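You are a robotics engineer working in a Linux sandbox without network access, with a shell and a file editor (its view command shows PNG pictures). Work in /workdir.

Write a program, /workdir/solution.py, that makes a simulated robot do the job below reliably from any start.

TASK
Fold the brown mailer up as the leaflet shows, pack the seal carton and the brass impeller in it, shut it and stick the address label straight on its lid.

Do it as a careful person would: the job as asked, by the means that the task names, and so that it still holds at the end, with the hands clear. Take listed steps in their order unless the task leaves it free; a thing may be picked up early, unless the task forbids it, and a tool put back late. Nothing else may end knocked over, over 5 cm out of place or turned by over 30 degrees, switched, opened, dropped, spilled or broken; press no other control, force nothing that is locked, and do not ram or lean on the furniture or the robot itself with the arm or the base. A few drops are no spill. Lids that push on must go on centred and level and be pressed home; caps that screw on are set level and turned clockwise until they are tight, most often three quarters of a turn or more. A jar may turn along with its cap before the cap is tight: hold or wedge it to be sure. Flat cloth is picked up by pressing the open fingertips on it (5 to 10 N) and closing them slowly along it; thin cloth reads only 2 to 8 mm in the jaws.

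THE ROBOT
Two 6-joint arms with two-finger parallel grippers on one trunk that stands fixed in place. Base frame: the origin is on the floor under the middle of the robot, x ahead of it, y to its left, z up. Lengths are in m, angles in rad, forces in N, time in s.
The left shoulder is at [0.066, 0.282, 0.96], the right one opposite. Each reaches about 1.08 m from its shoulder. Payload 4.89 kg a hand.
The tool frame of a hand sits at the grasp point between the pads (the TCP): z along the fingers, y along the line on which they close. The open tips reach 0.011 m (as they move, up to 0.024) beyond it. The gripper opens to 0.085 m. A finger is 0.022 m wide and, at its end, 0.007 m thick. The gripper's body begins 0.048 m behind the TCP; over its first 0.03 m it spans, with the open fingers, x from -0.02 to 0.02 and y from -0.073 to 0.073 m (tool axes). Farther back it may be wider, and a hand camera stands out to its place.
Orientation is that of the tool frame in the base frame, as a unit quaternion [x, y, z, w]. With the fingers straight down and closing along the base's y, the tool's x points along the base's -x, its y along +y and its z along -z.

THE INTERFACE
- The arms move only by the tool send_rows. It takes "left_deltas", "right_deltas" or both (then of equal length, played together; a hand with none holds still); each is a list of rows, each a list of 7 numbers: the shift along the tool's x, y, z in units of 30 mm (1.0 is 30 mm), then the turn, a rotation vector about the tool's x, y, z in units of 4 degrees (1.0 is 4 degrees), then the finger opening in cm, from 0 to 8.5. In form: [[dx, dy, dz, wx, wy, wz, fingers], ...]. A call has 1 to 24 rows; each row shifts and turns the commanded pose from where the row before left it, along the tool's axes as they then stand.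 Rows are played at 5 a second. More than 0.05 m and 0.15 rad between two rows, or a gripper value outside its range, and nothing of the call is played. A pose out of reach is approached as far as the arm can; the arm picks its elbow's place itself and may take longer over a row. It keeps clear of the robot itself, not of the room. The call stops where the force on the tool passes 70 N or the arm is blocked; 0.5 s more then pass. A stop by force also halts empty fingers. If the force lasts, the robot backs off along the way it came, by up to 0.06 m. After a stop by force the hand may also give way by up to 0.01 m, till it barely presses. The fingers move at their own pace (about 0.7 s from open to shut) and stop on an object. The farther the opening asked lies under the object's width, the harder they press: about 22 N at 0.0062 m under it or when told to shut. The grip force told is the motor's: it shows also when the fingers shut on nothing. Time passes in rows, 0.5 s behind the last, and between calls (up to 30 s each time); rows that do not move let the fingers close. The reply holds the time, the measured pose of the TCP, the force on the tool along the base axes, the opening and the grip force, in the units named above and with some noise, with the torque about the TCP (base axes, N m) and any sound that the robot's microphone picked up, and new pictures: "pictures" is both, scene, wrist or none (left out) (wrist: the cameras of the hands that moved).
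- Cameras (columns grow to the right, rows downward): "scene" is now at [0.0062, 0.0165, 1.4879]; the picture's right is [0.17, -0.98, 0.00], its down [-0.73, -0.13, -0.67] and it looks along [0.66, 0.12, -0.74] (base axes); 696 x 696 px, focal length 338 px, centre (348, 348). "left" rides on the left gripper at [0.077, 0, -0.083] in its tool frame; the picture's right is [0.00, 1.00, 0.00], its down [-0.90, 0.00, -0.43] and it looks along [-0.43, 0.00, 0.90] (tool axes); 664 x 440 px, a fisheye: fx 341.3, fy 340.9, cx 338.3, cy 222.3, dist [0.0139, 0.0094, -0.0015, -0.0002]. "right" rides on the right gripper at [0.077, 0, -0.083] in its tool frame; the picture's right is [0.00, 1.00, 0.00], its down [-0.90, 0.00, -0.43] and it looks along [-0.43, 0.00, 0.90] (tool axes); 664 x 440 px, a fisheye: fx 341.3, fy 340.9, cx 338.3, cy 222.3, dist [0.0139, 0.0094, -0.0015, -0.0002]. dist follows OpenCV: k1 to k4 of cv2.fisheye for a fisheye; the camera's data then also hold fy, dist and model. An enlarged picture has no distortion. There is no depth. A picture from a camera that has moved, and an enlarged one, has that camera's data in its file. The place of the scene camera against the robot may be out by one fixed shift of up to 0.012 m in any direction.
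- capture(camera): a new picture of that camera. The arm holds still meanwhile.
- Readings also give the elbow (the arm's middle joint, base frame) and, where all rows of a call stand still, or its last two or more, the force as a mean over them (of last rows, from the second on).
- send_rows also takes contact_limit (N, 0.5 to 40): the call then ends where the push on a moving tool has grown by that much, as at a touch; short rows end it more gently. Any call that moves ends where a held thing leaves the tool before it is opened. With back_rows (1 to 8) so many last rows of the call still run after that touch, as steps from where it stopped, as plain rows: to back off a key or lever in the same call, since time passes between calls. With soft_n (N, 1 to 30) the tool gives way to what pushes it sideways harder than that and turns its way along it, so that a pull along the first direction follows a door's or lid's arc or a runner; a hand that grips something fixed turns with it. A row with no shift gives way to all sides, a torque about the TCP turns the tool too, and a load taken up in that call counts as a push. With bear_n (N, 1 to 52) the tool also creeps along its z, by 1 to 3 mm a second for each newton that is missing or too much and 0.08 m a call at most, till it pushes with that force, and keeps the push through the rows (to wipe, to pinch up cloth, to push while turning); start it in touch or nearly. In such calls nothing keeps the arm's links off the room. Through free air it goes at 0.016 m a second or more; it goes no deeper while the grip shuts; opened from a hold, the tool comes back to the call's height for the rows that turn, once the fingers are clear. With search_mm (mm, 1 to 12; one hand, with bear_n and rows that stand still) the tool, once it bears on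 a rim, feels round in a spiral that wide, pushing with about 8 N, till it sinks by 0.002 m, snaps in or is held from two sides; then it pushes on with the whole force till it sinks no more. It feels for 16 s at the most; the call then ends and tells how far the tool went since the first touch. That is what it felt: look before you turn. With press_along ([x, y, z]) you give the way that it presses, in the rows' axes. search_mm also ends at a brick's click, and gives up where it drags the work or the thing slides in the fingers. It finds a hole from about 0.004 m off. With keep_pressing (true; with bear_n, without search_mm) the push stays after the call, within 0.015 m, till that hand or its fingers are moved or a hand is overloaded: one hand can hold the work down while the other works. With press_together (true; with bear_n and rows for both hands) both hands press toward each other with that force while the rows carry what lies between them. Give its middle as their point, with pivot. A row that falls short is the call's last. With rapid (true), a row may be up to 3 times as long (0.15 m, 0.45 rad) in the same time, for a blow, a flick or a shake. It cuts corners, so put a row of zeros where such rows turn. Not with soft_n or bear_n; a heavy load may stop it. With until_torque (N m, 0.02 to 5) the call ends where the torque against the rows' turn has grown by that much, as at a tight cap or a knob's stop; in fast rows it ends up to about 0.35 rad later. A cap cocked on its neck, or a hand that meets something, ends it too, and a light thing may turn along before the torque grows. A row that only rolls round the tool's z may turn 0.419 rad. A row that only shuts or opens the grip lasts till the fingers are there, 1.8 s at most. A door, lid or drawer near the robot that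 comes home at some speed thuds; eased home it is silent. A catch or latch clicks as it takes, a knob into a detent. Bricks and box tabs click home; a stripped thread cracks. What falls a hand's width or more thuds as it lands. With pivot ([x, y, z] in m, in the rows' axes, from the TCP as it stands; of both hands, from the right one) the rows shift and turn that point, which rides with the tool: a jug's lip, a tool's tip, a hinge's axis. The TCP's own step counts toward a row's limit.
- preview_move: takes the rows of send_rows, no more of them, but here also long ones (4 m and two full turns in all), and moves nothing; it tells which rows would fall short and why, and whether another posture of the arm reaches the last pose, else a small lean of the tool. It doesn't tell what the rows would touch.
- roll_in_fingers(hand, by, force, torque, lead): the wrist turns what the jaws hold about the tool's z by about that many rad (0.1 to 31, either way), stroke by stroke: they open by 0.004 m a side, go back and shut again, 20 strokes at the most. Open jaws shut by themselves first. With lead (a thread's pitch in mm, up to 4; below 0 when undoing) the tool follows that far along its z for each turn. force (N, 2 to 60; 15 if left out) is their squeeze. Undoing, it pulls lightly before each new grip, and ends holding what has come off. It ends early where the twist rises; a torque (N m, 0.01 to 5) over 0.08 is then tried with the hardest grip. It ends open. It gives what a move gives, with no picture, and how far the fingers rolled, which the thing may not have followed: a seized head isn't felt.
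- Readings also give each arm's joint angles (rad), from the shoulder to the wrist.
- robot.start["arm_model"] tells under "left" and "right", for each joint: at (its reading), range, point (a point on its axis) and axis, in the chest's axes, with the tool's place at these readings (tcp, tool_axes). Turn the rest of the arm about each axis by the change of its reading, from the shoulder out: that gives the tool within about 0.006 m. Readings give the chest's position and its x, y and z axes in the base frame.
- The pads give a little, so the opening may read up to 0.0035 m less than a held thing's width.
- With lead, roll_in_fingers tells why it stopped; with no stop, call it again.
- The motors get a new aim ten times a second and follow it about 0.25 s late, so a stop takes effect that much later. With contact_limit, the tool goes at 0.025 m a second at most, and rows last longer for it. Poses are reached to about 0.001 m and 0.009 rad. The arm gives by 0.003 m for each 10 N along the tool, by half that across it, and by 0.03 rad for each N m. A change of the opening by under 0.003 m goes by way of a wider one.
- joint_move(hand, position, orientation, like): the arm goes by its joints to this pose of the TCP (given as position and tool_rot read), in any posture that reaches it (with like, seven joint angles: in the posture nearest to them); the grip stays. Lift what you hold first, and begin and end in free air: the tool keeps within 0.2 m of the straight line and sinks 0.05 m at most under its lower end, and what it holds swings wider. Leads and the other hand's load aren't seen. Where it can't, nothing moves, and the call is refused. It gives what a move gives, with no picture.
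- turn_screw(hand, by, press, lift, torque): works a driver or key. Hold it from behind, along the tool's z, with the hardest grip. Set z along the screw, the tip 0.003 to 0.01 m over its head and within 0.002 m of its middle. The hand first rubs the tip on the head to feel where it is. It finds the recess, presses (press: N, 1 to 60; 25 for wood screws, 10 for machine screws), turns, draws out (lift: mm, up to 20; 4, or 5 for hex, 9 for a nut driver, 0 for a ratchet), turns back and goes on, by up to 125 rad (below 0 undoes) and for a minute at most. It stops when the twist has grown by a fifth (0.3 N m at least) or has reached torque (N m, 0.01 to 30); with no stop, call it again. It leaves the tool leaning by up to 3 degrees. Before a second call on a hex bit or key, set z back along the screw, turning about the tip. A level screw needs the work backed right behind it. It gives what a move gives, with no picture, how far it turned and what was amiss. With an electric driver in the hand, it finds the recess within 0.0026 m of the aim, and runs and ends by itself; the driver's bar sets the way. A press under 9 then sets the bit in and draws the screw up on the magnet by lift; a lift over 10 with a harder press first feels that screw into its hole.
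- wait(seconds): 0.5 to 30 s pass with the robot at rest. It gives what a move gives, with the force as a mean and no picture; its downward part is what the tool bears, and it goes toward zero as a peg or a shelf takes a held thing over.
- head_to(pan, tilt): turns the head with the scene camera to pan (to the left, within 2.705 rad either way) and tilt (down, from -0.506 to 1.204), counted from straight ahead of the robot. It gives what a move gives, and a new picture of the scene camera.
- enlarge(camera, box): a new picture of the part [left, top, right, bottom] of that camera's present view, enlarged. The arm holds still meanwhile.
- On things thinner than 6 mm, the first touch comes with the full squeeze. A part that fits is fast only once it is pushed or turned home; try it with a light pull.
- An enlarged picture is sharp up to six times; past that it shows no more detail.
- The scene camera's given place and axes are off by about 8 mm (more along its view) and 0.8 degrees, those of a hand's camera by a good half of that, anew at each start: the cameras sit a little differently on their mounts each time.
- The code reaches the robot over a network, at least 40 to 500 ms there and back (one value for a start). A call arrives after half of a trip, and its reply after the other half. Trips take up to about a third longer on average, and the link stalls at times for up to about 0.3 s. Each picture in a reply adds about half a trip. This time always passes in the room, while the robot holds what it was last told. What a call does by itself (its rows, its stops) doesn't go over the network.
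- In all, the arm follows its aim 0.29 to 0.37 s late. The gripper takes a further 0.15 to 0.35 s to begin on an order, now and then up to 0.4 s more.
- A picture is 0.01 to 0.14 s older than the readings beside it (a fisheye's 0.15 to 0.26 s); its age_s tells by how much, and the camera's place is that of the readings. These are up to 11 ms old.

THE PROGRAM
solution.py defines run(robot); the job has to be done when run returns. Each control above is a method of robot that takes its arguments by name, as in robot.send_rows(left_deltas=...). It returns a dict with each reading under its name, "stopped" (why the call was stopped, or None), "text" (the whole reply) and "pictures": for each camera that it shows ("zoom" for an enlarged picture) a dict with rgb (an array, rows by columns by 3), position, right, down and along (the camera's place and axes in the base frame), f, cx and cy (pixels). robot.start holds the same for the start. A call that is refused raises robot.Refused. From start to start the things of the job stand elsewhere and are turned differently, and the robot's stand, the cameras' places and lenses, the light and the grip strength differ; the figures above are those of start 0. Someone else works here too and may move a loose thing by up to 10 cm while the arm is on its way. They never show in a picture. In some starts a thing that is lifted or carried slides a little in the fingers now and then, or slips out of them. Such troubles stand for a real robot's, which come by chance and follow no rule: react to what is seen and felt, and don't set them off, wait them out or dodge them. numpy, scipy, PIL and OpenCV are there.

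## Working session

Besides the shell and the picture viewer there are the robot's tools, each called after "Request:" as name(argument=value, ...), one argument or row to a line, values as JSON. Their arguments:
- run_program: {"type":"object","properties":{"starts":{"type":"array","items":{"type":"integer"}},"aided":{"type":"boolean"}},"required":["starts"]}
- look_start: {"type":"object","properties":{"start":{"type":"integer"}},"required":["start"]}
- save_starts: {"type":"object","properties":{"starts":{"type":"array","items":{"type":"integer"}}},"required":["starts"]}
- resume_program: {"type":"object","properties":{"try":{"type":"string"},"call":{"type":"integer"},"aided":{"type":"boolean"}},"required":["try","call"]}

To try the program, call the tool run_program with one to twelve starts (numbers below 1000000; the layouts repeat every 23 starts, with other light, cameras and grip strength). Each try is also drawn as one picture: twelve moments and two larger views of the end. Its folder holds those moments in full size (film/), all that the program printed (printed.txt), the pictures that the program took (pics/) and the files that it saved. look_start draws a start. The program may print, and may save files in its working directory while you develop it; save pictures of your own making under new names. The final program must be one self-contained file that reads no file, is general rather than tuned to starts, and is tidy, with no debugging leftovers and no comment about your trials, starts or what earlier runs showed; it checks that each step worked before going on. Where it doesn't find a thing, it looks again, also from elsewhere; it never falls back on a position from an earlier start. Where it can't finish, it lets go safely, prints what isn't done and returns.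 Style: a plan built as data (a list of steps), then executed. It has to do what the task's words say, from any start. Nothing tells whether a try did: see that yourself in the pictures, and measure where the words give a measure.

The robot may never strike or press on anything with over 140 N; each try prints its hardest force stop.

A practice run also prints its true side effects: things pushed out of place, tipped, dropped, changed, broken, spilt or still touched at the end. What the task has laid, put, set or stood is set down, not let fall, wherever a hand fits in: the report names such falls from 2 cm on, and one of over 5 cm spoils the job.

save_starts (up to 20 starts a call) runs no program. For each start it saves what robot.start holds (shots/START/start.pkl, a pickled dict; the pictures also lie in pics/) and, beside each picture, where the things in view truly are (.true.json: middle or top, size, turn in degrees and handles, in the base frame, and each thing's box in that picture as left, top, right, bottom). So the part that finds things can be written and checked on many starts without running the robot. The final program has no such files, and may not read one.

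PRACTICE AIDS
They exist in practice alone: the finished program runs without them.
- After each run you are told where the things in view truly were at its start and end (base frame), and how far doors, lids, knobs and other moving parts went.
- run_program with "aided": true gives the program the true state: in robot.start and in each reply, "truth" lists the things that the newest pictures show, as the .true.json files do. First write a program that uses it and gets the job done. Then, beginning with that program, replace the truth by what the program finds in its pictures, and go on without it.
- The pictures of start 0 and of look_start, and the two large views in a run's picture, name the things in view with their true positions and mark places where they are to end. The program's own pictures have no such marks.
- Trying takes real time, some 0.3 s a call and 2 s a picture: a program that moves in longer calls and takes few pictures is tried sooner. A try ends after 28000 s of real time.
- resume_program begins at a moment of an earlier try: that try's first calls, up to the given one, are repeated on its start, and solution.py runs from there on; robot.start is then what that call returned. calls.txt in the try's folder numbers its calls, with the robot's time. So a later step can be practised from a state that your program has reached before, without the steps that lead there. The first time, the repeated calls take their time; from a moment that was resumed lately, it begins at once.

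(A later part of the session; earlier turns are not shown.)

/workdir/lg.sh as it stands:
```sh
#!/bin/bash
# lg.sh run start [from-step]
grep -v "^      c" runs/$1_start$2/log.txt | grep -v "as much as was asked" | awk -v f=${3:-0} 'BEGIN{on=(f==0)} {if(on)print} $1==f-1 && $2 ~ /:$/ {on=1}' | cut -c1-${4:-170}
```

Request:
run_program(
  starts=[37,30,40,23,46,47,48,49],
  aided=true,
)

```text
start 37: the program ran to its end; ended at 577 s after 253 calls; force stops 0; side effects: none; picture: runs/058_start37/film.png
truly, at the start (base frame, m): brown mailer middle [0.763, 0.099, 0.741], turned -108.0 degrees; seal carton middle [0.73, -0.261, 0.749], turned 135.0 degrees; brown mailer inside top [0.766, 0.098, 0.743], turned -108.0 degrees; brass impeller middle [0.88, -0.184, 0.749], turned -67.0 degrees; address label middle [0.773, 0.44, 0.815], turned -66.0 degrees; brown mailer right inner wall middle [0.704, -0.086, 0.741], turned to 0.0 degrees (shut 90.0, open 0.0); brown mailer right wall top middle [0.714, -0.053, 0.741], turned to 0.0 degrees (shut 90.0, open 0.0); brown mailer left front ear middle [0.715, 0.235, 0.741], turned to -0.0 degrees (shut 90.0, open 0.0); brown mailer right front ear middle [0.645, 0.016, 0.741], turned to -0.0 degrees (shut 90.0, open 0.0); brown mailer right outer wall middle [0.725, -0.02, 0.741], turned to -0.0 degrees (shut 90.0, open 0.0); label feeder middle [0.805, 0.454, 0.777], turned -66.0 degrees; brown mailer front wall middle [0.679, 0.126, 0.741], turned to 0.0 degrees (shut 90.0, open 0.0); brown mailer right back ear middle [0.81, -0.037, 0.741], turned to 0.0 degrees (shut 90.0, open 0.0); brown mailer left wall top middle [0.811, 0.251, 0.741], turned to 0.0 degrees (shut 90.0, open 0.0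); brown mailer left inner wall middle [0.821, 0.284, 0.741], turned to 0.0 degrees (shut 90.0, open 0.0); brown mailer left outer wall middle [0.8, 0.218, 0.741], turned to -0.0 degrees (shut 90.0, open 0.0)
truly, at the end (base frame, m): brown mailer middle [0.734, 0.036, 0.741], turned -94.0 degrees; brown mailer inside top [0.738, 0.036, 0.743], turned -94.0 degrees; address label middle [0.773, 0.44, 0.815], turned -66.0 degrees; brown mailer left wall top middle [0.74, 0.126, 0.804], turned to 91.4 degrees (shut 90.0, open 0.0); brown mailer right wall top middle [0.727, -0.054, 0.804], turned to 90.5 degrees (shut 90.0, open 0.0); label feeder middle [0.805, 0.454, 0.777], turned -66.0 degrees; brown mailer left lid wing middle [0.735, 0.117, 0.793], turned to 92.2 degrees (shut 90.0, open 0.0); brown mailer right lid wing middle [0.724, -0.044, 0.793], turned to 94.6 degrees (shut 90.0, open 0.0); brown mailer left outer wall middle [0.74, 0.13, 0.773], turned to 89.6 degrees (shut 90.0, open 0.0); brown mailer right outer wall middle [0.727, -0.057, 0.773], turned to 89.6 degrees (shut 90.0, open 0.0); brown mailer left front ear middle [0.708, 0.128, 0.772], turned to 89.5 degrees (shut 90.0, open 0.0); brown mailer left inner wall middle [0.739, 0.122, 0.773], turned to 88.0 degrees (shut 90.0, open 0.0); brown mailer right inner wall middle [0.728, -0.05, 0.773], turned to 88.8 degrees (shut 90.0, open 0.0); brown mailer right back ear middle [0.758, -0.056, 0.771], turned to 89.5 degrees (shut 90.0, open 0.0); brown mailer right front ear middle [0.696, -0.052, 0.772], turned to 89.5 degrees (shut 90.0, open 0.0); brown mailer left back ear middle [0.77, 0.124, 0.771], turned to 89.5 degrees (shut 90.0, open 0.0)
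truly, parts that move: brown mailer right inner wall turns from 90 (shut) to 0 (open) degrees: 0 at the start, 0 to 123.3 on the way, 88.8 at the end; brown mailer right wall top turns from 90 (shut) to 0 (open) degrees: 0 at the start, 0 to 92.1 on the way, 90.5 at the end; brown mailer left front ear turns from 90 (shut) to 0 (open) degrees: -0 at the start, -0.1 to 157.6 on the way, 89.5 at the end; brown mailer right front ear turns from 90 (shut) to 0 (open) degrees: -0 at the start, -0 to 158.1 on the way, 89.5 at the end; brown mailer right outer wall turns from 90 (shut) to 0 (open) degrees: -0 at the start, -0 to 90.4 on the way, 89.6 at the end; brown mailer front wall turns from 90 (shut) to 0 (open) degrees: 0 at the start, -1.3 to 134 on the way, 89.4 at the end; brown mailer right back ear turns from 90 (shut) to 0 (open) degrees: 0 at the start, -17.5 to 147.9 on the way, 89.5 at the end; brown mailer left wall top turns from 90 (shut) to 0 (open) degrees: 0 at the start, 0 to 92.6 on the way, 91.4 at the end
Could not shut the lid: its check failed. Not done: shut the lid; peel the label off the feeder; lay the label on the lid; press the label on; take the hands away.
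repeats 25:shut_lid 25:shut_lid 25:shut_lid

start 30: the program ran to its end; ended at 632 s after 309 calls; force stops 0; side effects: none; picture: runs/058_start30/film.png
truly, at the start (base frame, m): brown mailer middle [0.718, 0.066, 0.741], turned -94.0 degrees; seal carton middle [0.766, -0.3, 0.749], turned 39.0 degrees; brown mailer inside top [0.722, 0.066, 0.743], turned -94.0 degrees; brass impeller middle [0.911, -0.233, 0.749], turned 105.0 degrees; address label middle [0.809, 0.376, 0.815], turned -110.0 degrees; brown mailer left front ear middle [0.639, 0.187, 0.741], turned to -0.0 degrees (shut 90.0, open 0.0); brown mailer left wall top middle [0.728, 0.226, 0.741], turned to 0.0 degrees (shut 90.0, open 0.0); brown mailer left inner wall middle [0.731, 0.26, 0.741], turned to 0.0 degrees (shut 90.0, open 0.0); brown mailer left outer wall middle [0.726, 0.191, 0.741], turned to -0.0 degrees (shut 90.0, open 0.0); brown mailer front wall middle [0.63, 0.072, 0.741], turned to 0.0 degrees (shut 90.0, open 0.0); brown mailer left back ear middle [0.812, 0.175, 0.741], turned to 0.0 degrees (shut 90.0, open 0.0); label feeder middle [0.842, 0.364, 0.777], turned -110.0 degrees; brown mailer right inner wall middle [0.704, -0.128, 0.741], turned to 0.0 degrees (shut 90.0, open 0.0); brown mailer back wall middle [0.805, 0.06, 0.741], turned to -0.0 degrees (shut 90.0, open 0.0); brown mailer right wall top middle [0.707, -0.093, 0.741], turned to 0.0 degrees (shut 90.0, open 0.0); brown mailer left lid wing middle [0.899, 0.159, 0.741], turned to 0.0 degrees (shut 90.0, open 0.0)
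truly, at the end (base frame, m): brown mailer middle [0.684, -0.016, 0.741], turned -92.0 degrees; address label middle [0.685, -0.036, 0.804], turned -92.0 degrees; brown mailer left wall top middle [0.688, 0.074, 0.804], turned to 91.5 degrees (shut 90.0, open 0.0); brown mailer right wall top middle [0.68, -0.106, 0.804], turned to 91.0 degrees (shut 90.0, open 0.0); brown mailer left outer wall middle [0.688, 0.078, 0.773], turned to 89.6 degrees (shut 90.0, open 0.0); brown mailer right outer wall middle [0.68, -0.109, 0.773], turned to 89.6 degrees (shut 90.0, open 0.0); brown mailer left inner wall middle [0.688, 0.07, 0.773], turned to 87.8 degrees (shut 90.0, open 0.0); brown mailer right inner wall middle [0.68, -0.102, 0.773], turned to 88.3 degrees (shut 90.0, open 0.0); brown mailer right lid wing middle [0.682, -0.097, 0.779], turned to 92.8 degrees (shut 90.0, open 0.0); brown mailer left lid wing middle [0.688, 0.05, 0.786], turned to 135.1 degrees (shut 90.0, open 0.0); label feeder middle [0.843, 0.364, 0.777], turned -110.0 degrees; scrap tray middle [0.73, -0.52, 0.755], turned -90.0 degrees; brown mailer lid middle [0.685, -0.016, 0.802], turned to 91.6 degrees (shut 90.0, open 0.0); brown mailer front wall middle [0.627, -0.014, 0.773], turned to 89.1 degrees (shut 90.0, open 0.0); brown mailer tuck flap middle [0.63, -0.014, 0.772], turned to 87.9 degrees (shut 90.0, open 0.0); brown mailer back wall middle [0.74, -0.018, 0.773], turned to 90.8 degrees (shut 90.0, open 0.0)
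truly, parts that move: brown mailer left front ear turns from 90 (shut) to 0 (open) degrees: -0 at the start, -0 to 157.1 on the way, 89.5 at the end; brown mailer left wall top turns from 90 (shut) to 0 (open) degrees: 0 at the start, 0 to 93 on the way, 91.5 at the end; brown mailer left inner wall turns from 90 (shut) to 0 (open) degrees: 0 at the start, 0 to 109.1 on the way, 87.8 at the end; brown mailer left outer wall turns from 90 (shut) to 0 (open) degrees: -0 at the start, -0 to 90.4 on the way, 89.6 at the end; brown mailer front wall turns from 90 (shut) to 0 (open) degrees: 0 at the start, -1.3 to 133.6 on the way, 89.1 at the end; brown mailer left back ear turns from 90 (shut) to 0 (open) degrees: 0 at the start, -14.4 to 150.4 on the way, 89.5 at the end; brown mailer right inner wall turns from 90 (shut) to 0 (open) degrees: 0 at the start, 0 to 120 on the way, 88.3 at the end; brown mailer back wall turns from 90 (shut) to 0 (open) degrees: -0 at the start, -1 to 141.8 on the way, 90.8 at the end
The mailer is folded, packed, shut and labelled.
repeats 25:shut_lid 25:shut_lid

start 40: the program ran to its end; ended at 622 s after 272 calls; force stops 0; side effects: none; picture: runs/058_start40/film.png
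truly, at the start (base frame, m): brown mailer middle [0.731, 0.057, 0.741], turned -77.0 degrees; seal carton middle [0.959, -0.168, 0.749], turned -59.0 degrees; brown mailer inside top [0.735, 0.057, 0.743], turned -77.0 degrees; brass impeller middle [0.749, -0.253, 0.749], turned -168.0 degrees; address label middle [0.854, 0.361, 0.815], turned -57.0 degrees; brown mailer left inner wall middle [0.688, 0.246, 0.741], turned to 0.0 degrees (shut 90.0, open 0.0); brown mailer left wall top middle [0.696, 0.213, 0.741], turned to 0.0 degrees (shut 90.0, open 0.0); brown mailer left front ear middle [0.621, 0.15, 0.741], turned to -0.0 degrees (shut 90.0, open 0.0); brown mailer left outer wall middle [0.703, 0.179, 0.741], turned to -0.0 degrees (shut 90.0, open 0.0); brown mailer right front ear middle [0.671, -0.075, 0.741], turned to -0.0 degrees (shut 90.0, open 0.0); brown mailer left back ear middle [0.79, 0.188, 0.741], turned to 0.0 degrees (shut 90.0, open 0.0); brown mailer right inner wall middle [0.773, -0.133, 0.741], turned to 0.0 degrees (shut 90.0, open 0.0); brown mailer right wall top middle [0.766, -0.099, 0.741], turned to 0.0 degrees (shut 90.0, open 0.0); brown mailer front wall middle [0.645, 0.037, 0.741], turned to 0.0 degrees (shut 90.0, open 0.0); brown mailer right outer wall middle [0.758, -0.065, 0.741], turned to -0.0 degrees (shut 90.0, open 0.0); label feeder middle [0.884, 0.38, 0.777], turned -57.0 degrees
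truly, at the end (base frame, m): brown mailer middle [0.682, 0.022, 0.741], turned -95.0 degrees; brown mailer inside top [0.686, 0.022, 0.743], turned -95.0 degrees; address label middle [0.854, 0.361, 0.815], turned -57.0 degrees; brown mailer right wall top middle [0.675, -0.068, 0.804], turned to 91.5 degrees (shut 90.0, open 0.0); brown mailer left wall top middle [0.689, 0.112, 0.804], turned to 92.6 degrees (shut 90.0, open 0.0); brown mailer right lid wing middle [0.672, -0.057, 0.791], turned to 94.6 degrees (shut 90.0, open 0.0); brown mailer right outer wall middle [0.674, -0.071, 0.773], turned to 89.6 degrees (shut 90.0, open 0.0); brown mailer left outer wall middle [0.689, 0.116, 0.773], turned to 89.6 degrees (shut 90.0, open 0.0); brown mailer left lid wing middle [0.685, 0.098, 0.792], turned to 107.0 degrees (shut 90.0, open 0.0); brown mailer left front ear middle [0.657, 0.115, 0.772], turned to 89.5 degrees (shut 90.0, open 0.0); brown mailer right front ear middle [0.643, -0.065, 0.772], turned to 89.5 degrees (shut 90.0, open 0.0); brown mailer right inner wall middle [0.675, -0.064, 0.773], turned to 87.8 degrees (shut 90.0, open 0.0); brown mailer left inner wall middle [0.689, 0.108, 0.773], turned to 86.8 degrees (shut 90.0, open 0.0); brown mailer right back ear middle [0.705, -0.07, 0.771], turned to 89.5 degrees (shut 90.0, open 0.0); brown mailer left back ear middle [0.72, 0.11, 0.771], turned to 89.5 degrees (shut 90.0, open 0.0); label feeder middle [0.884, 0.38, 0.777], turned -57.0 degrees
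truly, parts that move: brown mailer left inner wall turns from 90 (shut) to 0 (open) degrees: 0 at the start, 0 to 99.4 on the way, 86.8 at the end; brown mailer left wall top turns from 90 (shut) to 0 (open) degrees: 0 at the start, 0 to 93.3 on the way, 92.6 at the end; brown mailer left front ear turns from 90 (shut) to 0 (open) degrees: -0 at the start, -0 to 158.7 on the way, 89.5 at the end; brown mailer left outer wall turns from 90 (shut) to 0 (open) degrees: -0 at the start, -0 to 90.4 on the way, 89.6 at the end; brown mailer right front ear turns from 90 (shut) to 0 (open) degrees: -0 at the start, -0 to 156.9 on the way, 89.5 at the end; brown mailer left back ear turns from 90 (shut) to 0 (open) degrees: 0 at the start, -18.2 to 149.6 on the way, 89.5 at the end; brown mailer right inner wall turns from 90 (shut) to 0 (open) degrees: 0 at the start, 0 to 121.3 on the way, 87.8 at the end; brown mailer right wall top turns from 90 (shut) to 0 (open) degrees: 0 at the start, 0 to 93.1 on the way, 91.5 at the end
Could not shut the lid: its check failed. Not done: shut the lid; peel the label off the feeder; lay the label on the lid; press the label on; take the hands away.
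repeats 1:make_room 25:shut_lid 25:shut_lid 25:shut_lid

start 23: the program ran to its end; ended at 579 s after 265 calls; force stops 0; side effects: none; picture: runs/058_start23/film.png
truly, at the start (base frame, m): brown mailer middle [0.724, 0.101, 0.741], turned -103.0 degrees; seal carton middle [0.834, -0.19, 0.749], turned -50.0 degrees; brown mailer inside top [0.728, 0.1, 0.743], turned -103.0 degrees; brass impeller middle [0.728, -0.191, 0.749], turned 21.0 degrees; address label middle [0.857, 0.378, 0.815], turned -76.0 degrees; brown mailer left front ear middle [0.666, 0.233, 0.741], turned to -0.0 degrees (shut 90.0, open 0.0); brown mailer left wall top middle [0.761, 0.257, 0.741], turned to 0.0 degrees (shut 90.0, open 0.0); brown mailer left outer wall middle [0.753, 0.223, 0.741], turned to -0.0 degrees (shut 90.0, open 0.0); brown mailer left inner wall middle [0.769, 0.29, 0.741], turned to 0.0 degrees (shut 90.0, open 0.0); brown mailer front wall middle [0.639, 0.122, 0.741], turned to 0.0 degrees (shut 90.0, open 0.0); brown mailer left back ear middle [0.835, 0.193, 0.741], turned to 0.0 degrees (shut 90.0, open 0.0); label feeder middle [0.891, 0.387, 0.777], turned -76.0 degrees; brown mailer right inner wall middle [0.679, -0.088, 0.741], turned to 0.0 degrees (shut 90.0, open 0.0); brown mailer back wall middle [0.81, 0.081, 0.741], turned to -0.0 degrees (shut 90.0, open 0.0); brown mailer right wall top middle [0.687, -0.054, 0.741], turned to 0.0 degrees (shut 90.0, open 0.0); brown mailer right front ear middle [0.613, 0.009, 0.741], turned to -0.0 degrees (shut 90.0, open 0.0)
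truly, at the end (base frame, m): brown mailer middle [0.674, 0.04, 0.741], turned -93.0 degrees; brown mailer inside top [0.678, 0.039, 0.743], turned -93.0 degrees; address label middle [0.857, 0.378, 0.815], turned -76.0 degrees; brown mailer right wall top middle [0.669, -0.051, 0.804], turned to 91.4 degrees (shut 90.0, open 0.0); brown mailer left wall top middle [0.679, 0.13, 0.804], turned to 92.7 degrees (shut 90.0, open 0.0); brown mailer right lid wing middle [0.666, -0.041, 0.793], turned to 93.8 degrees (shut 90.0, open 0.0); brown mailer left lid wing middle [0.675, 0.12, 0.793], turned to 93.6 degrees (shut 90.0, open 0.0); brown mailer right outer wall middle [0.669, -0.054, 0.773], turned to 89.6 degrees (shut 90.0, open 0.0); brown mailer left outer wall middle [0.679, 0.133, 0.773], turned to 89.6 degrees (shut 90.0, open 0.0); brown mailer right inner wall middle [0.67, -0.047, 0.773], turned to 87.9 degrees (shut 90.0, open 0.0); brown mailer left front ear middle [0.647, 0.131, 0.772], turned to 89.5 degrees (shut 90.0, open 0.0); brown mailer right front ear middle [0.637, -0.049, 0.772], turned to 89.5 degrees (shut 90.0, open 0.0); brown mailer right back ear middle [0.7, -0.052, 0.771], turned to 89.5 degrees (shut 90.0, open 0.0); brown mailer left inner wall middle [0.679, 0.126, 0.773], turned to 86.6 degrees (shut 90.0, open 0.0); brown mailer left back ear middle [0.71, 0.128, 0.771], turned to 89.5 degrees (shut 90.0, open 0.0); label feeder middle [0.891, 0.387, 0.777], turned -76.0 degrees
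truly, parts that move: brown mailer left front ear turns from 90 (shut) to 0 (open) degrees: -0 at the start, -0 to 159.9 on the way, 89.5 at the end; brown mailer left wall top turns from 90 (shut) to 0 (open) degrees: 0 at the start, 0 to 93.3 on the way, 92.7 at the end; brown mailer left outer wall turns from 90 (shut) to 0 (open) degrees: -0 at the start, -0 to 90.4 on the way, 89.6 at the end; brown mailer left inner wall turns from 90 (shut) to 0 (open) degrees: 0 at the start, 0 to 104.1 on the way, 86.6 at the end; brown mailer front wall turns from 90 (shut) to 0 (open) degrees: 0 at the start, -1.2 to 133.4 on the way, 88.9 at the end; brown mailer left back ear turns from 90 (shut) to 0 (open) degrees: 0 at the start, -19.7 to 145.3 on the way, 89.5 at the end; brown mailer right inner wall turns from 90 (shut) to 0 (open) degrees: 0 at the start, 0 to 120.6 on the way, 87.9 at the end; brown mailer back wall turns from 90 (shut) to 0 (open) degrees: -0 at the start, -0.9 to 143.5 on the way, 91.2 at the end
Could not shut the lid: its check failed. Not done: shut the lid; peel the label off the feeder; lay the label on the lid; press the label on; take the hands away.
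repeats 25:shut_lid 25:shut_lid 25:shut_lid

start 46: the program ran to its end; ended at 550 s after 264 calls; force stops 0; side effects: none; picture: runs/058_start46/film.png
truly, at the start (base frame, m): brown mailer middle [0.724, 0.101, 0.741], turned -103.0 degrees; seal carton middle [0.834, -0.19, 0.749], turned -50.0 degrees; brown mailer inside top [0.728, 0.1, 0.743], turned -103.0 degrees; brass impeller middle [0.728, -0.191, 0.749], turned 21.0 degrees; address label middle [0.857, 0.378, 0.815], turned -76.0 degrees; brown mailer left front ear middle [0.666, 0.233, 0.741], turned to -0.0 degrees (shut 90.0, open 0.0); scrap tray middle [0.73, -0.47, 0.755], turned -90.0 degrees; brown mailer front wall middle [0.639, 0.122, 0.741], turned to 0.0 degrees (shut 90.0, open 0.0); brown mailer right inner wall middle [0.679, -0.088, 0.741], turned to 0.0 degrees (shut 90.0, open 0.0); brown mailer left outer wall middle [0.753, 0.223, 0.741], turned to -0.0 degrees (shut 90.0, open 0.0); brown mailer left wall top middle [0.761, 0.257, 0.741], turned to 0.0 degrees (shut 90.0, open 0.0); brown mailer right wall top middle [0.687, -0.054, 0.741], turned to 0.0 degrees (shut 90.0, open 0.0); brown mailer left inner wall middle [0.769, 0.29, 0.741], turned to 0.0 degrees (shut 90.0, open 0.0); brown mailer right outer wall middle [0.695, -0.02, 0.741], turned to -0.0 degrees (shut 90.0, open 0.0); brown mailer right back ear middle [0.782, -0.031, 0.741], turned to 0.0 degrees (shut 90.0, open 0.0); brown mailer right front ear middle [0.613, 0.009, 0.741], turned to -0.0 degrees (shut 90.0, open 0.0)
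truly, at the end (base frame, m): brown mailer middle [0.685, 0.052, 0.741], turned -93.0 degrees; brown mailer inside top [0.689, 0.052, 0.743], turned -93.0 degrees; address label middle [0.857, 0.378, 0.815], turned -76.0 degrees; brown mailer right wall top middle [0.681, -0.038, 0.804], turned to 90.7 degrees (shut 90.0, open 0.0); brown mailer left wall top middle [0.689, 0.142, 0.804], turned to 92.1 degrees (shut 90.0, open 0.0); brown mailer right lid wing middle [0.678, -0.03, 0.793], turned to 90.0 degrees (shut 90.0, open 0.0); brown mailer right outer wall middle [0.681, -0.042, 0.773], turned to 89.6 degrees (shut 90.0, open 0.0); brown mailer left lid wing middle [0.685, 0.131, 0.793], turned to 96.7 degrees (shut 90.0, open 0.0); brown mailer left outer wall middle [0.689, 0.145, 0.773], turned to 89.6 degrees (shut 90.0, open 0.0); brown mailer right inner wall middle [0.681, -0.035, 0.773], turned to 88.6 degrees (shut 90.0, open 0.0); brown mailer right front ear middle [0.65, -0.037, 0.772], turned to 89.5 degrees (shut 90.0, open 0.0); brown mailer right back ear middle [0.712, -0.04, 0.771], turned to 89.5 degrees (shut 90.0, open 0.0); brown mailer left front ear middle [0.658, 0.143, 0.772], turned to 89.5 degrees (shut 90.0, open 0.0); brown mailer left inner wall middle [0.689, 0.138, 0.773], turned to 87.2 degrees (shut 90.0, open 0.0); brown mailer left back ear middle [0.72, 0.14, 0.771], turned to 89.5 degrees (shut 90.0, open 0.0); label feeder middle [0.891, 0.387, 0.777], turned -76.0 degrees
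truly, parts that move: brown mailer left front ear turns from 90 (shut) to 0 (open) degrees: -0 at the start, -0 to 157.3 on the way, 89.5 at the end; brown mailer front wall turns from 90 (shut) to 0 (open) degrees: 0 at the start, -1 to 133.2 on the way, 89.7 at the end; brown mailer right inner wall turns from 90 (shut) to 0 (open) degrees: 0 at the start, 0 to 119.1 on the way, 88.6 at the end; brown mailer left outer wall turns from 90 (shut) to 0 (open) degrees: -0 at the start, -0 to 90.4 on the way, 89.6 at the end; brown mailer left wall top turns from 90 (shut) to 0 (open) degrees: 0 at the start, 0 to 92.8 on the way, 92.1 at the end; brown mailer right wall top turns from 90 (shut) to 0 (open) degrees: 0 at the start, 0 to 92.1 on the way, 90.7 at the end; brown mailer left inner wall turns from 90 (shut) to 0 (open) degrees: 0 at the start, 0 to 107.4 on the way, 87.2 at the end; brown mailer right outer wall turns from 90 (shut) to 0 (open) degrees: -0 at the start, -0 to 90.4 on the way, 89.6 at the end
Could not shut the lid: its check failed. Not done: shut the lid; peel the label off the feeder; lay the label on the lid; press the label on; take the hands away.
repeats 25:shut_lid 25:shut_lid 25:shut_lid

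start 47: the program ran to its end; ended at 533 s after 255 calls; force stops 0; side effects: none; picture: runs/058_start47/film.png
truly, at the start (base frame, m): brown mailer middle [0.743, 0.005, 0.741], turned -83.0 degrees; seal carton middle [0.834, -0.328, 0.749], turned -110.0 degrees; brown mailer inside top [0.747, 0.006, 0.743], turned -83.0 degrees; brass impeller middle [0.967, -0.136, 0.749], turned 139.0 degrees; address label middle [0.688, 0.352, 0.815], turned -89.0 degrees; brown mailer left front ear middle [0.644, 0.109, 0.741], turned to -0.0 degrees (shut 90.0, open 0.0); brown mailer right front ear middle [0.671, -0.12, 0.741], turned to -0.0 degrees (shut 90.0, open 0.0); brown mailer left inner wall middle [0.72, 0.198, 0.741], turned to 0.0 degrees (shut 90.0, open 0.0); brown mailer left wall top middle [0.724, 0.164, 0.741], turned to 0.0 degrees (shut 90.0, open 0.0); label feeder middle [0.723, 0.353, 0.777], turned -89.0 degrees; brown mailer left outer wall middle [0.728, 0.129, 0.741], turned to -0.0 degrees (shut 90.0, open 0.0); brown mailer front wall middle [0.656, -0.006, 0.741], turned to 0.0 degrees (shut 90.0, open 0.0); brown mailer right wall top middle [0.763, -0.154, 0.741], turned to 0.0 degrees (shut 90.0, open 0.0); brown mailer right inner wall middle [0.767, -0.188, 0.741], turned to 0.0 degrees (shut 90.0, open 0.0); brown mailer left back ear middle [0.816, 0.13, 0.741], turned to 0.0 degrees (shut 90.0, open 0.0); brown mailer right outer wall middle [0.758, -0.119, 0.741], turned to -0.0 degrees (shut 90.0, open 0.0)
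truly, at the end (base frame, m): brown mailer middle [0.686, -0.027, 0.741], turned -95.0 degrees; brown mailer inside top [0.69, -0.027, 0.743], turned -95.0 degrees; brass impeller middle [0.685, -0.037, 0.752], turned 64.0 degrees; address label middle [0.688, 0.352, 0.815], turned -89.0 degrees; label feeder middle [0.723, 0.353, 0.777], turned -89.0 degrees; brown mailer right wall top middle [0.678, -0.117, 0.804], turned to 90.6 degrees (shut 90.0, open 0.0); brown mailer left wall top middle [0.694, 0.063, 0.804], turned to 91.7 degrees (shut 90.0, open 0.0); brown mailer right lid wing middle [0.675, -0.107, 0.793], turned to 93.7 degrees (shut 90.0, open 0.0); brown mailer left lid wing middle [0.689, 0.054, 0.793], turned to 92.6 degrees (shut 90.0, open 0.0); brown mailer right outer wall middle [0.677, -0.12, 0.773], turned to 89.6 degrees (shut 90.0, open 0.0); brown mailer left outer wall middle [0.694, 0.066, 0.773], turned to 89.6 degrees (shut 90.0, open 0.0); brown mailer right front ear middle [0.646, -0.114, 0.772], turned to 89.5 degrees (shut 90.0, open 0.0); brown mailer right inner wall middle [0.678, -0.113, 0.773], turned to 88.7 degrees (shut 90.0, open 0.0); brown mailer left front ear middle [0.662, 0.066, 0.772], turned to 89.5 degrees (shut 90.0, open 0.0); brown mailer right back ear middle [0.708, -0.119, 0.771], turned to 89.5 degrees (shut 90.0, open 0.0); brown mailer left inner wall middle [0.693, 0.059, 0.773], turned to 87.7 degrees (shut 90.0, open 0.0)
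truly, parts that move: brown mailer left front ear turns from 90 (shut) to 0 (open) degrees: -0 at the start, -0 to 157.2 on the way, 89.5 at the end; brown mailer right front ear turns from 90 (shut) to 0 (open) degrees: -0 at the start, -0 to 158.3 on the way, 89.5 at the end; brown mailer left inner wall turns from 90 (shut) to 0 (open) degrees: 0 at the start, 0 to 105.6 on the way, 87.7 at the end; brown mailer left wall top turns from 90 (shut) to 0 (open) degrees: 0 at the start, 0 to 92.4 on the way, 91.7 at the end; brown mailer left outer wall turns from 90 (shut) to 0 (open) degrees: -0 at the start, -0 to 90.4 on the way, 89.6 at the end; brown mailer front wall turns from 90 (shut) to 0 (open) degrees: 0 at the start, -1.2 to 129.6 on the way, 89.2 at the end; brown mailer right wall top turns from 90 (shut) to 0 (open) degrees: 0 at the start, 0 to 92.1 on the way, 90.6 at the end; brown mailer right inner wall turns from 90 (shut) to 0 (open) degrees: 0 at the start, 0 to 122.2 on the way, 88.7 at the end
Could not shut the lid: its check failed. Not done: shut the lid; peel the label off the feeder; lay the label on the lid; press the label on; take the hands away.
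repeats 25:shut_lid 25:shut_lid 25:shut_lid

start 48: the program ran to its end; ended at 717 s after 300 calls; force stops 0; side effects: none; picture: runs/058_start48/film.png
truly, at the start (base frame, m): brown mailer middle [0.758, 0.015, 0.741], turned -73.0 degrees; seal carton middle [0.905, -0.262, 0.749], turned -24.0 degrees; brown mailer inside top [0.762, 0.016, 0.743], turned -73.0 degrees; brass impeller middle [0.919, -0.128, 0.749], turned 53.0 degrees; address label middle [0.889, 0.284, 0.815], turned -63.0 degrees; brown mailer left inner wall middle [0.703, 0.201, 0.741], turned to 0.0 degrees (shut 90.0, open 0.0); brown mailer left wall top middle [0.712, 0.168, 0.741], turned to 0.0 degrees (shut 90.0, open 0.0); brown mailer left outer wall middle [0.722, 0.134, 0.741], turned to -0.0 degrees (shut 90.0, open 0.0); brown mailer left back ear middle [0.808, 0.15, 0.741], turned to 0.0 degrees (shut 90.0, open 0.0); brown mailer left front ear middle [0.642, 0.1, 0.741], turned to -0.0 degrees (shut 90.0, open 0.0); label feeder middle [0.921, 0.3, 0.777], turned -63.0 degrees; brown mailer left lid wing middle [0.896, 0.166, 0.741], turned to 0.0 degrees (shut 90.0, open 0.0); scrap tray middle [0.73, -0.52, 0.755], turned -90.0 degrees; brown mailer back wall middle [0.843, 0.04, 0.741], turned to -0.0 degrees (shut 90.0, open 0.0); brown mailer front wall middle [0.674, -0.011, 0.741], turned to 0.0 degrees (shut 90.0, open 0.0); brown mailer right front ear middle [0.708, -0.12, 0.741], turned to -0.0 degrees (shut 90.0, open 0.0)
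truly, at the end (base frame, m): brown mailer middle [0.684, -0.022, 0.741], turned -90.0 degrees; address label middle [0.685, -0.041, 0.804], turned -91.0 degrees; brown mailer right wall top middle [0.684, -0.112, 0.804], turned to 91.6 degrees (shut 90.0, open 0.0); brown mailer left wall top middle [0.685, 0.068, 0.804], turned to 92.8 degrees (shut 90.0, open 0.0); brown mailer right outer wall middle [0.684, -0.116, 0.773], turned to 89.6 degrees (shut 90.0, open 0.0); brown mailer left outer wall middle [0.685, 0.072, 0.773], turned to 89.6 degrees (shut 90.0, open 0.0); brown mailer right inner wall middle [0.684, -0.108, 0.773], turned to 87.8 degrees (shut 90.0, open 0.0); brown mailer left inner wall middle [0.685, 0.064, 0.773], turned to 86.5 degrees (shut 90.0, open 0.0); brown mailer right lid wing middle [0.685, -0.1, 0.779], turned to 99.3 degrees (shut 90.0, open 0.0); brown mailer left lid wing middle [0.686, 0.044, 0.786], turned to 135.2 degrees (shut 90.0, open 0.0); scrap tray middle [0.73, -0.52, 0.755], turned -90.0 degrees; brown mailer lid middle [0.685, -0.022, 0.802], turned to 91.5 degrees (shut 90.0, open 0.0); brown mailer front wall middle [0.627, -0.022, 0.773], turned to 89.0 degrees (shut 90.0, open 0.0); brown mailer tuck flap middle [0.631, -0.022, 0.772], turned to 88.1 degrees (shut 90.0, open 0.0); label feeder middle [0.921, 0.3, 0.777], turned -63.0 degrees; brown mailer back wall middle [0.74, -0.022, 0.773], turned to 90.9 degrees (shut 90.0, open 0.0)
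truly, parts that move: brown mailer left inner wall turns from 90 (shut) to 0 (open) degrees: 0 at the start, 0 to 96.6 on the way, 86.5 at the end; brown mailer left wall top turns from 90 (shut) to 0 (open) degrees: 0 at the start, 0 to 93.2 on the way, 92.8 at the end; brown mailer left outer wall turns from 90 (shut) to 0 (open) degrees: -0 at the start, -0 to 90.4 on the way, 89.6 at the end; brown mailer left back ear turns from 90 (shut) to 0 (open) degrees: 0 at the start, -20 to 148.3 on the way, 89.5 at the end; brown mailer left front ear turns from 90 (shut) to 0 (open) degrees: -0 at the start, -0.1 to 159.2 on the way, 89.5 at the end; brown mailer left lid wing turns from 90 (shut) to 0 (open) degrees: 0 at the start, -1.8 to 172 on the way, 135.2 at the end; brown mailer back wall turns from 90 (shut) to 0 (open) degrees: -0 at the start, -0.8 to 143.6 on the way, 90.9 at the end; brown mailer front wall turns from 90 (shut) to 0 (open) degrees: 0 at the start, -1.1 to 134 on the way, 89 at the end
The mailer is folded, packed, shut and labelled.
repeats 25:shut_lid

start 49: the program ran to its end; ended at 594 s after 280 calls; force stops 0; side effects: none; picture: runs/058_start49/film.png
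truly, at the start (base frame, m): brown mailer middle [0.81, 0.042, 0.741], turned 32.0 degrees; seal carton middle [0.847, -0.25, 0.749], turned 97.0 degrees; brown mailer inside top [0.808, 0.045, 0.743], turned 32.0 degrees; brass impeller middle [0.933, -0.304, 0.749], turned -60.0 degrees; address label middle [0.806, 0.379, 0.815], turned -129.0 degrees; brown mailer tuck flap middle [0.672, 0.259, 0.741], turned to -0.0 degrees (shut 90.0, open 0.0); brown mailer lid middle [0.717, 0.189, 0.741], turned to -0.0 degrees (shut 90.0, open 0.0); label feeder middle [0.834, 0.357, 0.777], turned -129.0 degrees; brown mailer left lid wing middle [0.628, 0.133, 0.741], turned to 0.0 degrees (shut 90.0, open 0.0); brown mailer right lid wing middle [0.805, 0.246, 0.741], turned to 0.0 degrees (shut 90.0, open 0.0); brown mailer back wall middle [0.763, 0.116, 0.741], turned to -0.0 degrees (shut 90.0, open 0.0); brown mailer left back ear middle [0.667, 0.053, 0.741], turned to 0.0 degrees (shut 90.0, open 0.0); brown mailer right back ear middle [0.861, 0.177, 0.741], turned to 0.0 degrees (shut 90.0, open 0.0); brown mailer left outer wall middle [0.705, -0.025, 0.741], turned to -0.0 degrees (shut 90.0, open 0.0); brown mailer right outer wall middle [0.916, 0.109, 0.741], turned to -0.0 degrees (shut 90.0, open 0.0); brown mailer left wall top middle [0.675, -0.044, 0.741], turned to 0.0 degrees (shut 90.0, open 0.0)
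truly, at the end (base frame, m): brown mailer middle [0.688, -0.009, 0.741], turned -94.0 degrees; brown mailer inside top [0.692, -0.009, 0.743], turned -94.0 degrees; address label middle [0.806, 0.379, 0.815], turned -129.0 degrees; brown mailer right wall top middle [0.683, -0.099, 0.805], turned to 88.9 degrees (shut 90.0, open 0.0); brown mailer left wall top middle [0.694, 0.082, 0.805], turned to 89.6 degrees (shut 90.0, open 0.0); label feeder middle [0.834, 0.357, 0.777], turned -129.0 degrees; brown mailer right lid wing middle [0.679, -0.09, 0.793], turned to 90.1 degrees (shut 90.0, open 0.0); brown mailer right outer wall middle [0.682, -0.102, 0.773], turned to 89.6 degrees (shut 90.0, open 0.0); brown mailer left lid wing middle [0.689, 0.072, 0.793], turned to 94.0 degrees (shut 90.0, open 0.0); brown mailer left outer wall middle [0.694, 0.085, 0.773], turned to 89.6 degrees (shut 90.0, open 0.0); brown mailer right inner wall middle [0.683, -0.095, 0.774], turned to 90.5 degrees (shut 90.0, open 0.0); brown mailer right back ear middle [0.713, -0.1, 0.771], turned to 89.5 degrees (shut 90.0, open 0.0); brown mailer right front ear middle [0.651, -0.097, 0.772], turned to 89.5 degrees (shut 90.0, open 0.0); brown mailer left front ear middle [0.662, 0.083, 0.772], turned to 89.5 degrees (shut 90.0, open 0.0); brown mailer left inner wall middle [0.693, 0.078, 0.774], turned to 89.7 degrees (shut 90.0, open 0.0); brown mailer left back ear middle [0.724, 0.08, 0.771], turned to 89.5 degrees (shut 90.0, open 0.0)
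truly, parts that move: brown mailer tuck flap turns from 90 (shut) to 0 (open) degrees: -0 at the start, -0 to 118 on the way, 100.1 at the end; brown mailer lid turns from 90 (shut) to 0 (open) degrees: -0 at the start, -2.1 to 77.5 on the way, 76.9 at the end; brown mailer left lid wing turns from 90 (shut) to 0 (open) degrees: 0 at the start, -1.3 to 172 on the way, 94 at the end; brown mailer right lid wing turns from 90 (shut) to 0 (open) degrees: 0 at the start, 0 to 168.4 on the way, 90.1 at the end; brown mailer back wall turns from 90 (shut) to 0 (open) degrees: -0 at the start, -0.9 to 141.8 on the way, 91.2 at the end; brown mailer left back ear turns from 90 (shut) to 0 (open) degrees: 0 at the start, -14.3 to 148.7 on the way, 89.5 at the end; brown mailer right back ear turns from 90 (shut) to 0 (open) degrees: 0 at the start, -14.3 to 153 on the way, 89.5 at the end; brown mailer left outer wall turns from 90 (shut) to 0 (open) degrees: -0 at the start, -0 to 90.4 on the way, 89.6 at the end
Could not shut the lid: its check failed. Not done: shut the lid; peel the label off the feeder; lay the label on the lid; press the label on; take the hands away.
repeats 3:slide_blank 3:slide_blank 25:shut_lid 25:shut_lid 25:shut_lid
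```

```bash
cd /workdir && ./lg.sh 058 49 17 170 | grep -v "^    fit" | head -30; ls runs/058_start49/film runs/058_start49/pics | tail -32 | tr '\n' ' '
```

```text
    find c161 carton True [ 679.7 -318.6  -83. ] true [ 680. -319.   97.]
    find c175 carton True [688.8 -16.1   0. ] true [688. -16.   1.]
17 pack: True c177 t388 Ba=84
    find c183 carton True [688.4  48.7   0. ] true [686.  47.   1.]
18 shove: True c185 t401 Ba=84
    find c187 impeller True [ 774.5 -318.8    0. ] true [ 775. -320.  -61.]
    find c200 impeller True [689.2 -21.6   0. ] true [ 688.  -23. -131.]
19 pack: True c202 t429 Ba=84
20 take_wing: True c205 t437 Ba=84
21 fold_tuck: True c217 t464 Ba=84 Tu=58
22 take_wing: True c220 t470 Ba=84 Tu=58
23 swing_wings: True c227 t488 Ba=84 Tu=58 LW=54 RW=53
24 pinch_wings: True c233 t500 Ba=84 Li=-2 Tu=58
    c239 !! stopped in row 8 (right hand): the held thing left the tool; the commanded pose is now the measured one
    c243 !! stopped in row 4 (right hand): the held thing left the tool; the commanded pose is now the measured one
25 shut_lid: False c248 t528 Ba=84 Li=77 Tu=100 LW=94
    c256 !! stopped in row 5 (right hand): the held thing left the tool; the commanded pose is now the measured one
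25 shut_lid: False c261 t555 Li=77 Tu=100
    c269 !! stopped in row 5 (right hand): the held thing left the tool; the commanded pose is now the measured one
25 shut_lid: False c274 t580 Li=77 Tu=100 LW=94
210_zoom.json 210_zoom.png 216_right.json 216_right.png 218_zoom.json 218_zoom.png 221_right.json 221_right.png 227_zoom.json 227_zoom.png 234_right.json 234_right.png 237_zoom.json 237_zoom.png 253_zoom.json 253_zoom.png 264_zoom.json 264_zoom.png 270_zoom.json 270_zoom.png 285_zoom.json 285_zoom.png 286_right.json 286_right.png 299_zoom.json 299_zoom.png 300_right.json 300_right.png 313_zoom.json 313_zoom.png 314_right.json 314_right.png 
```

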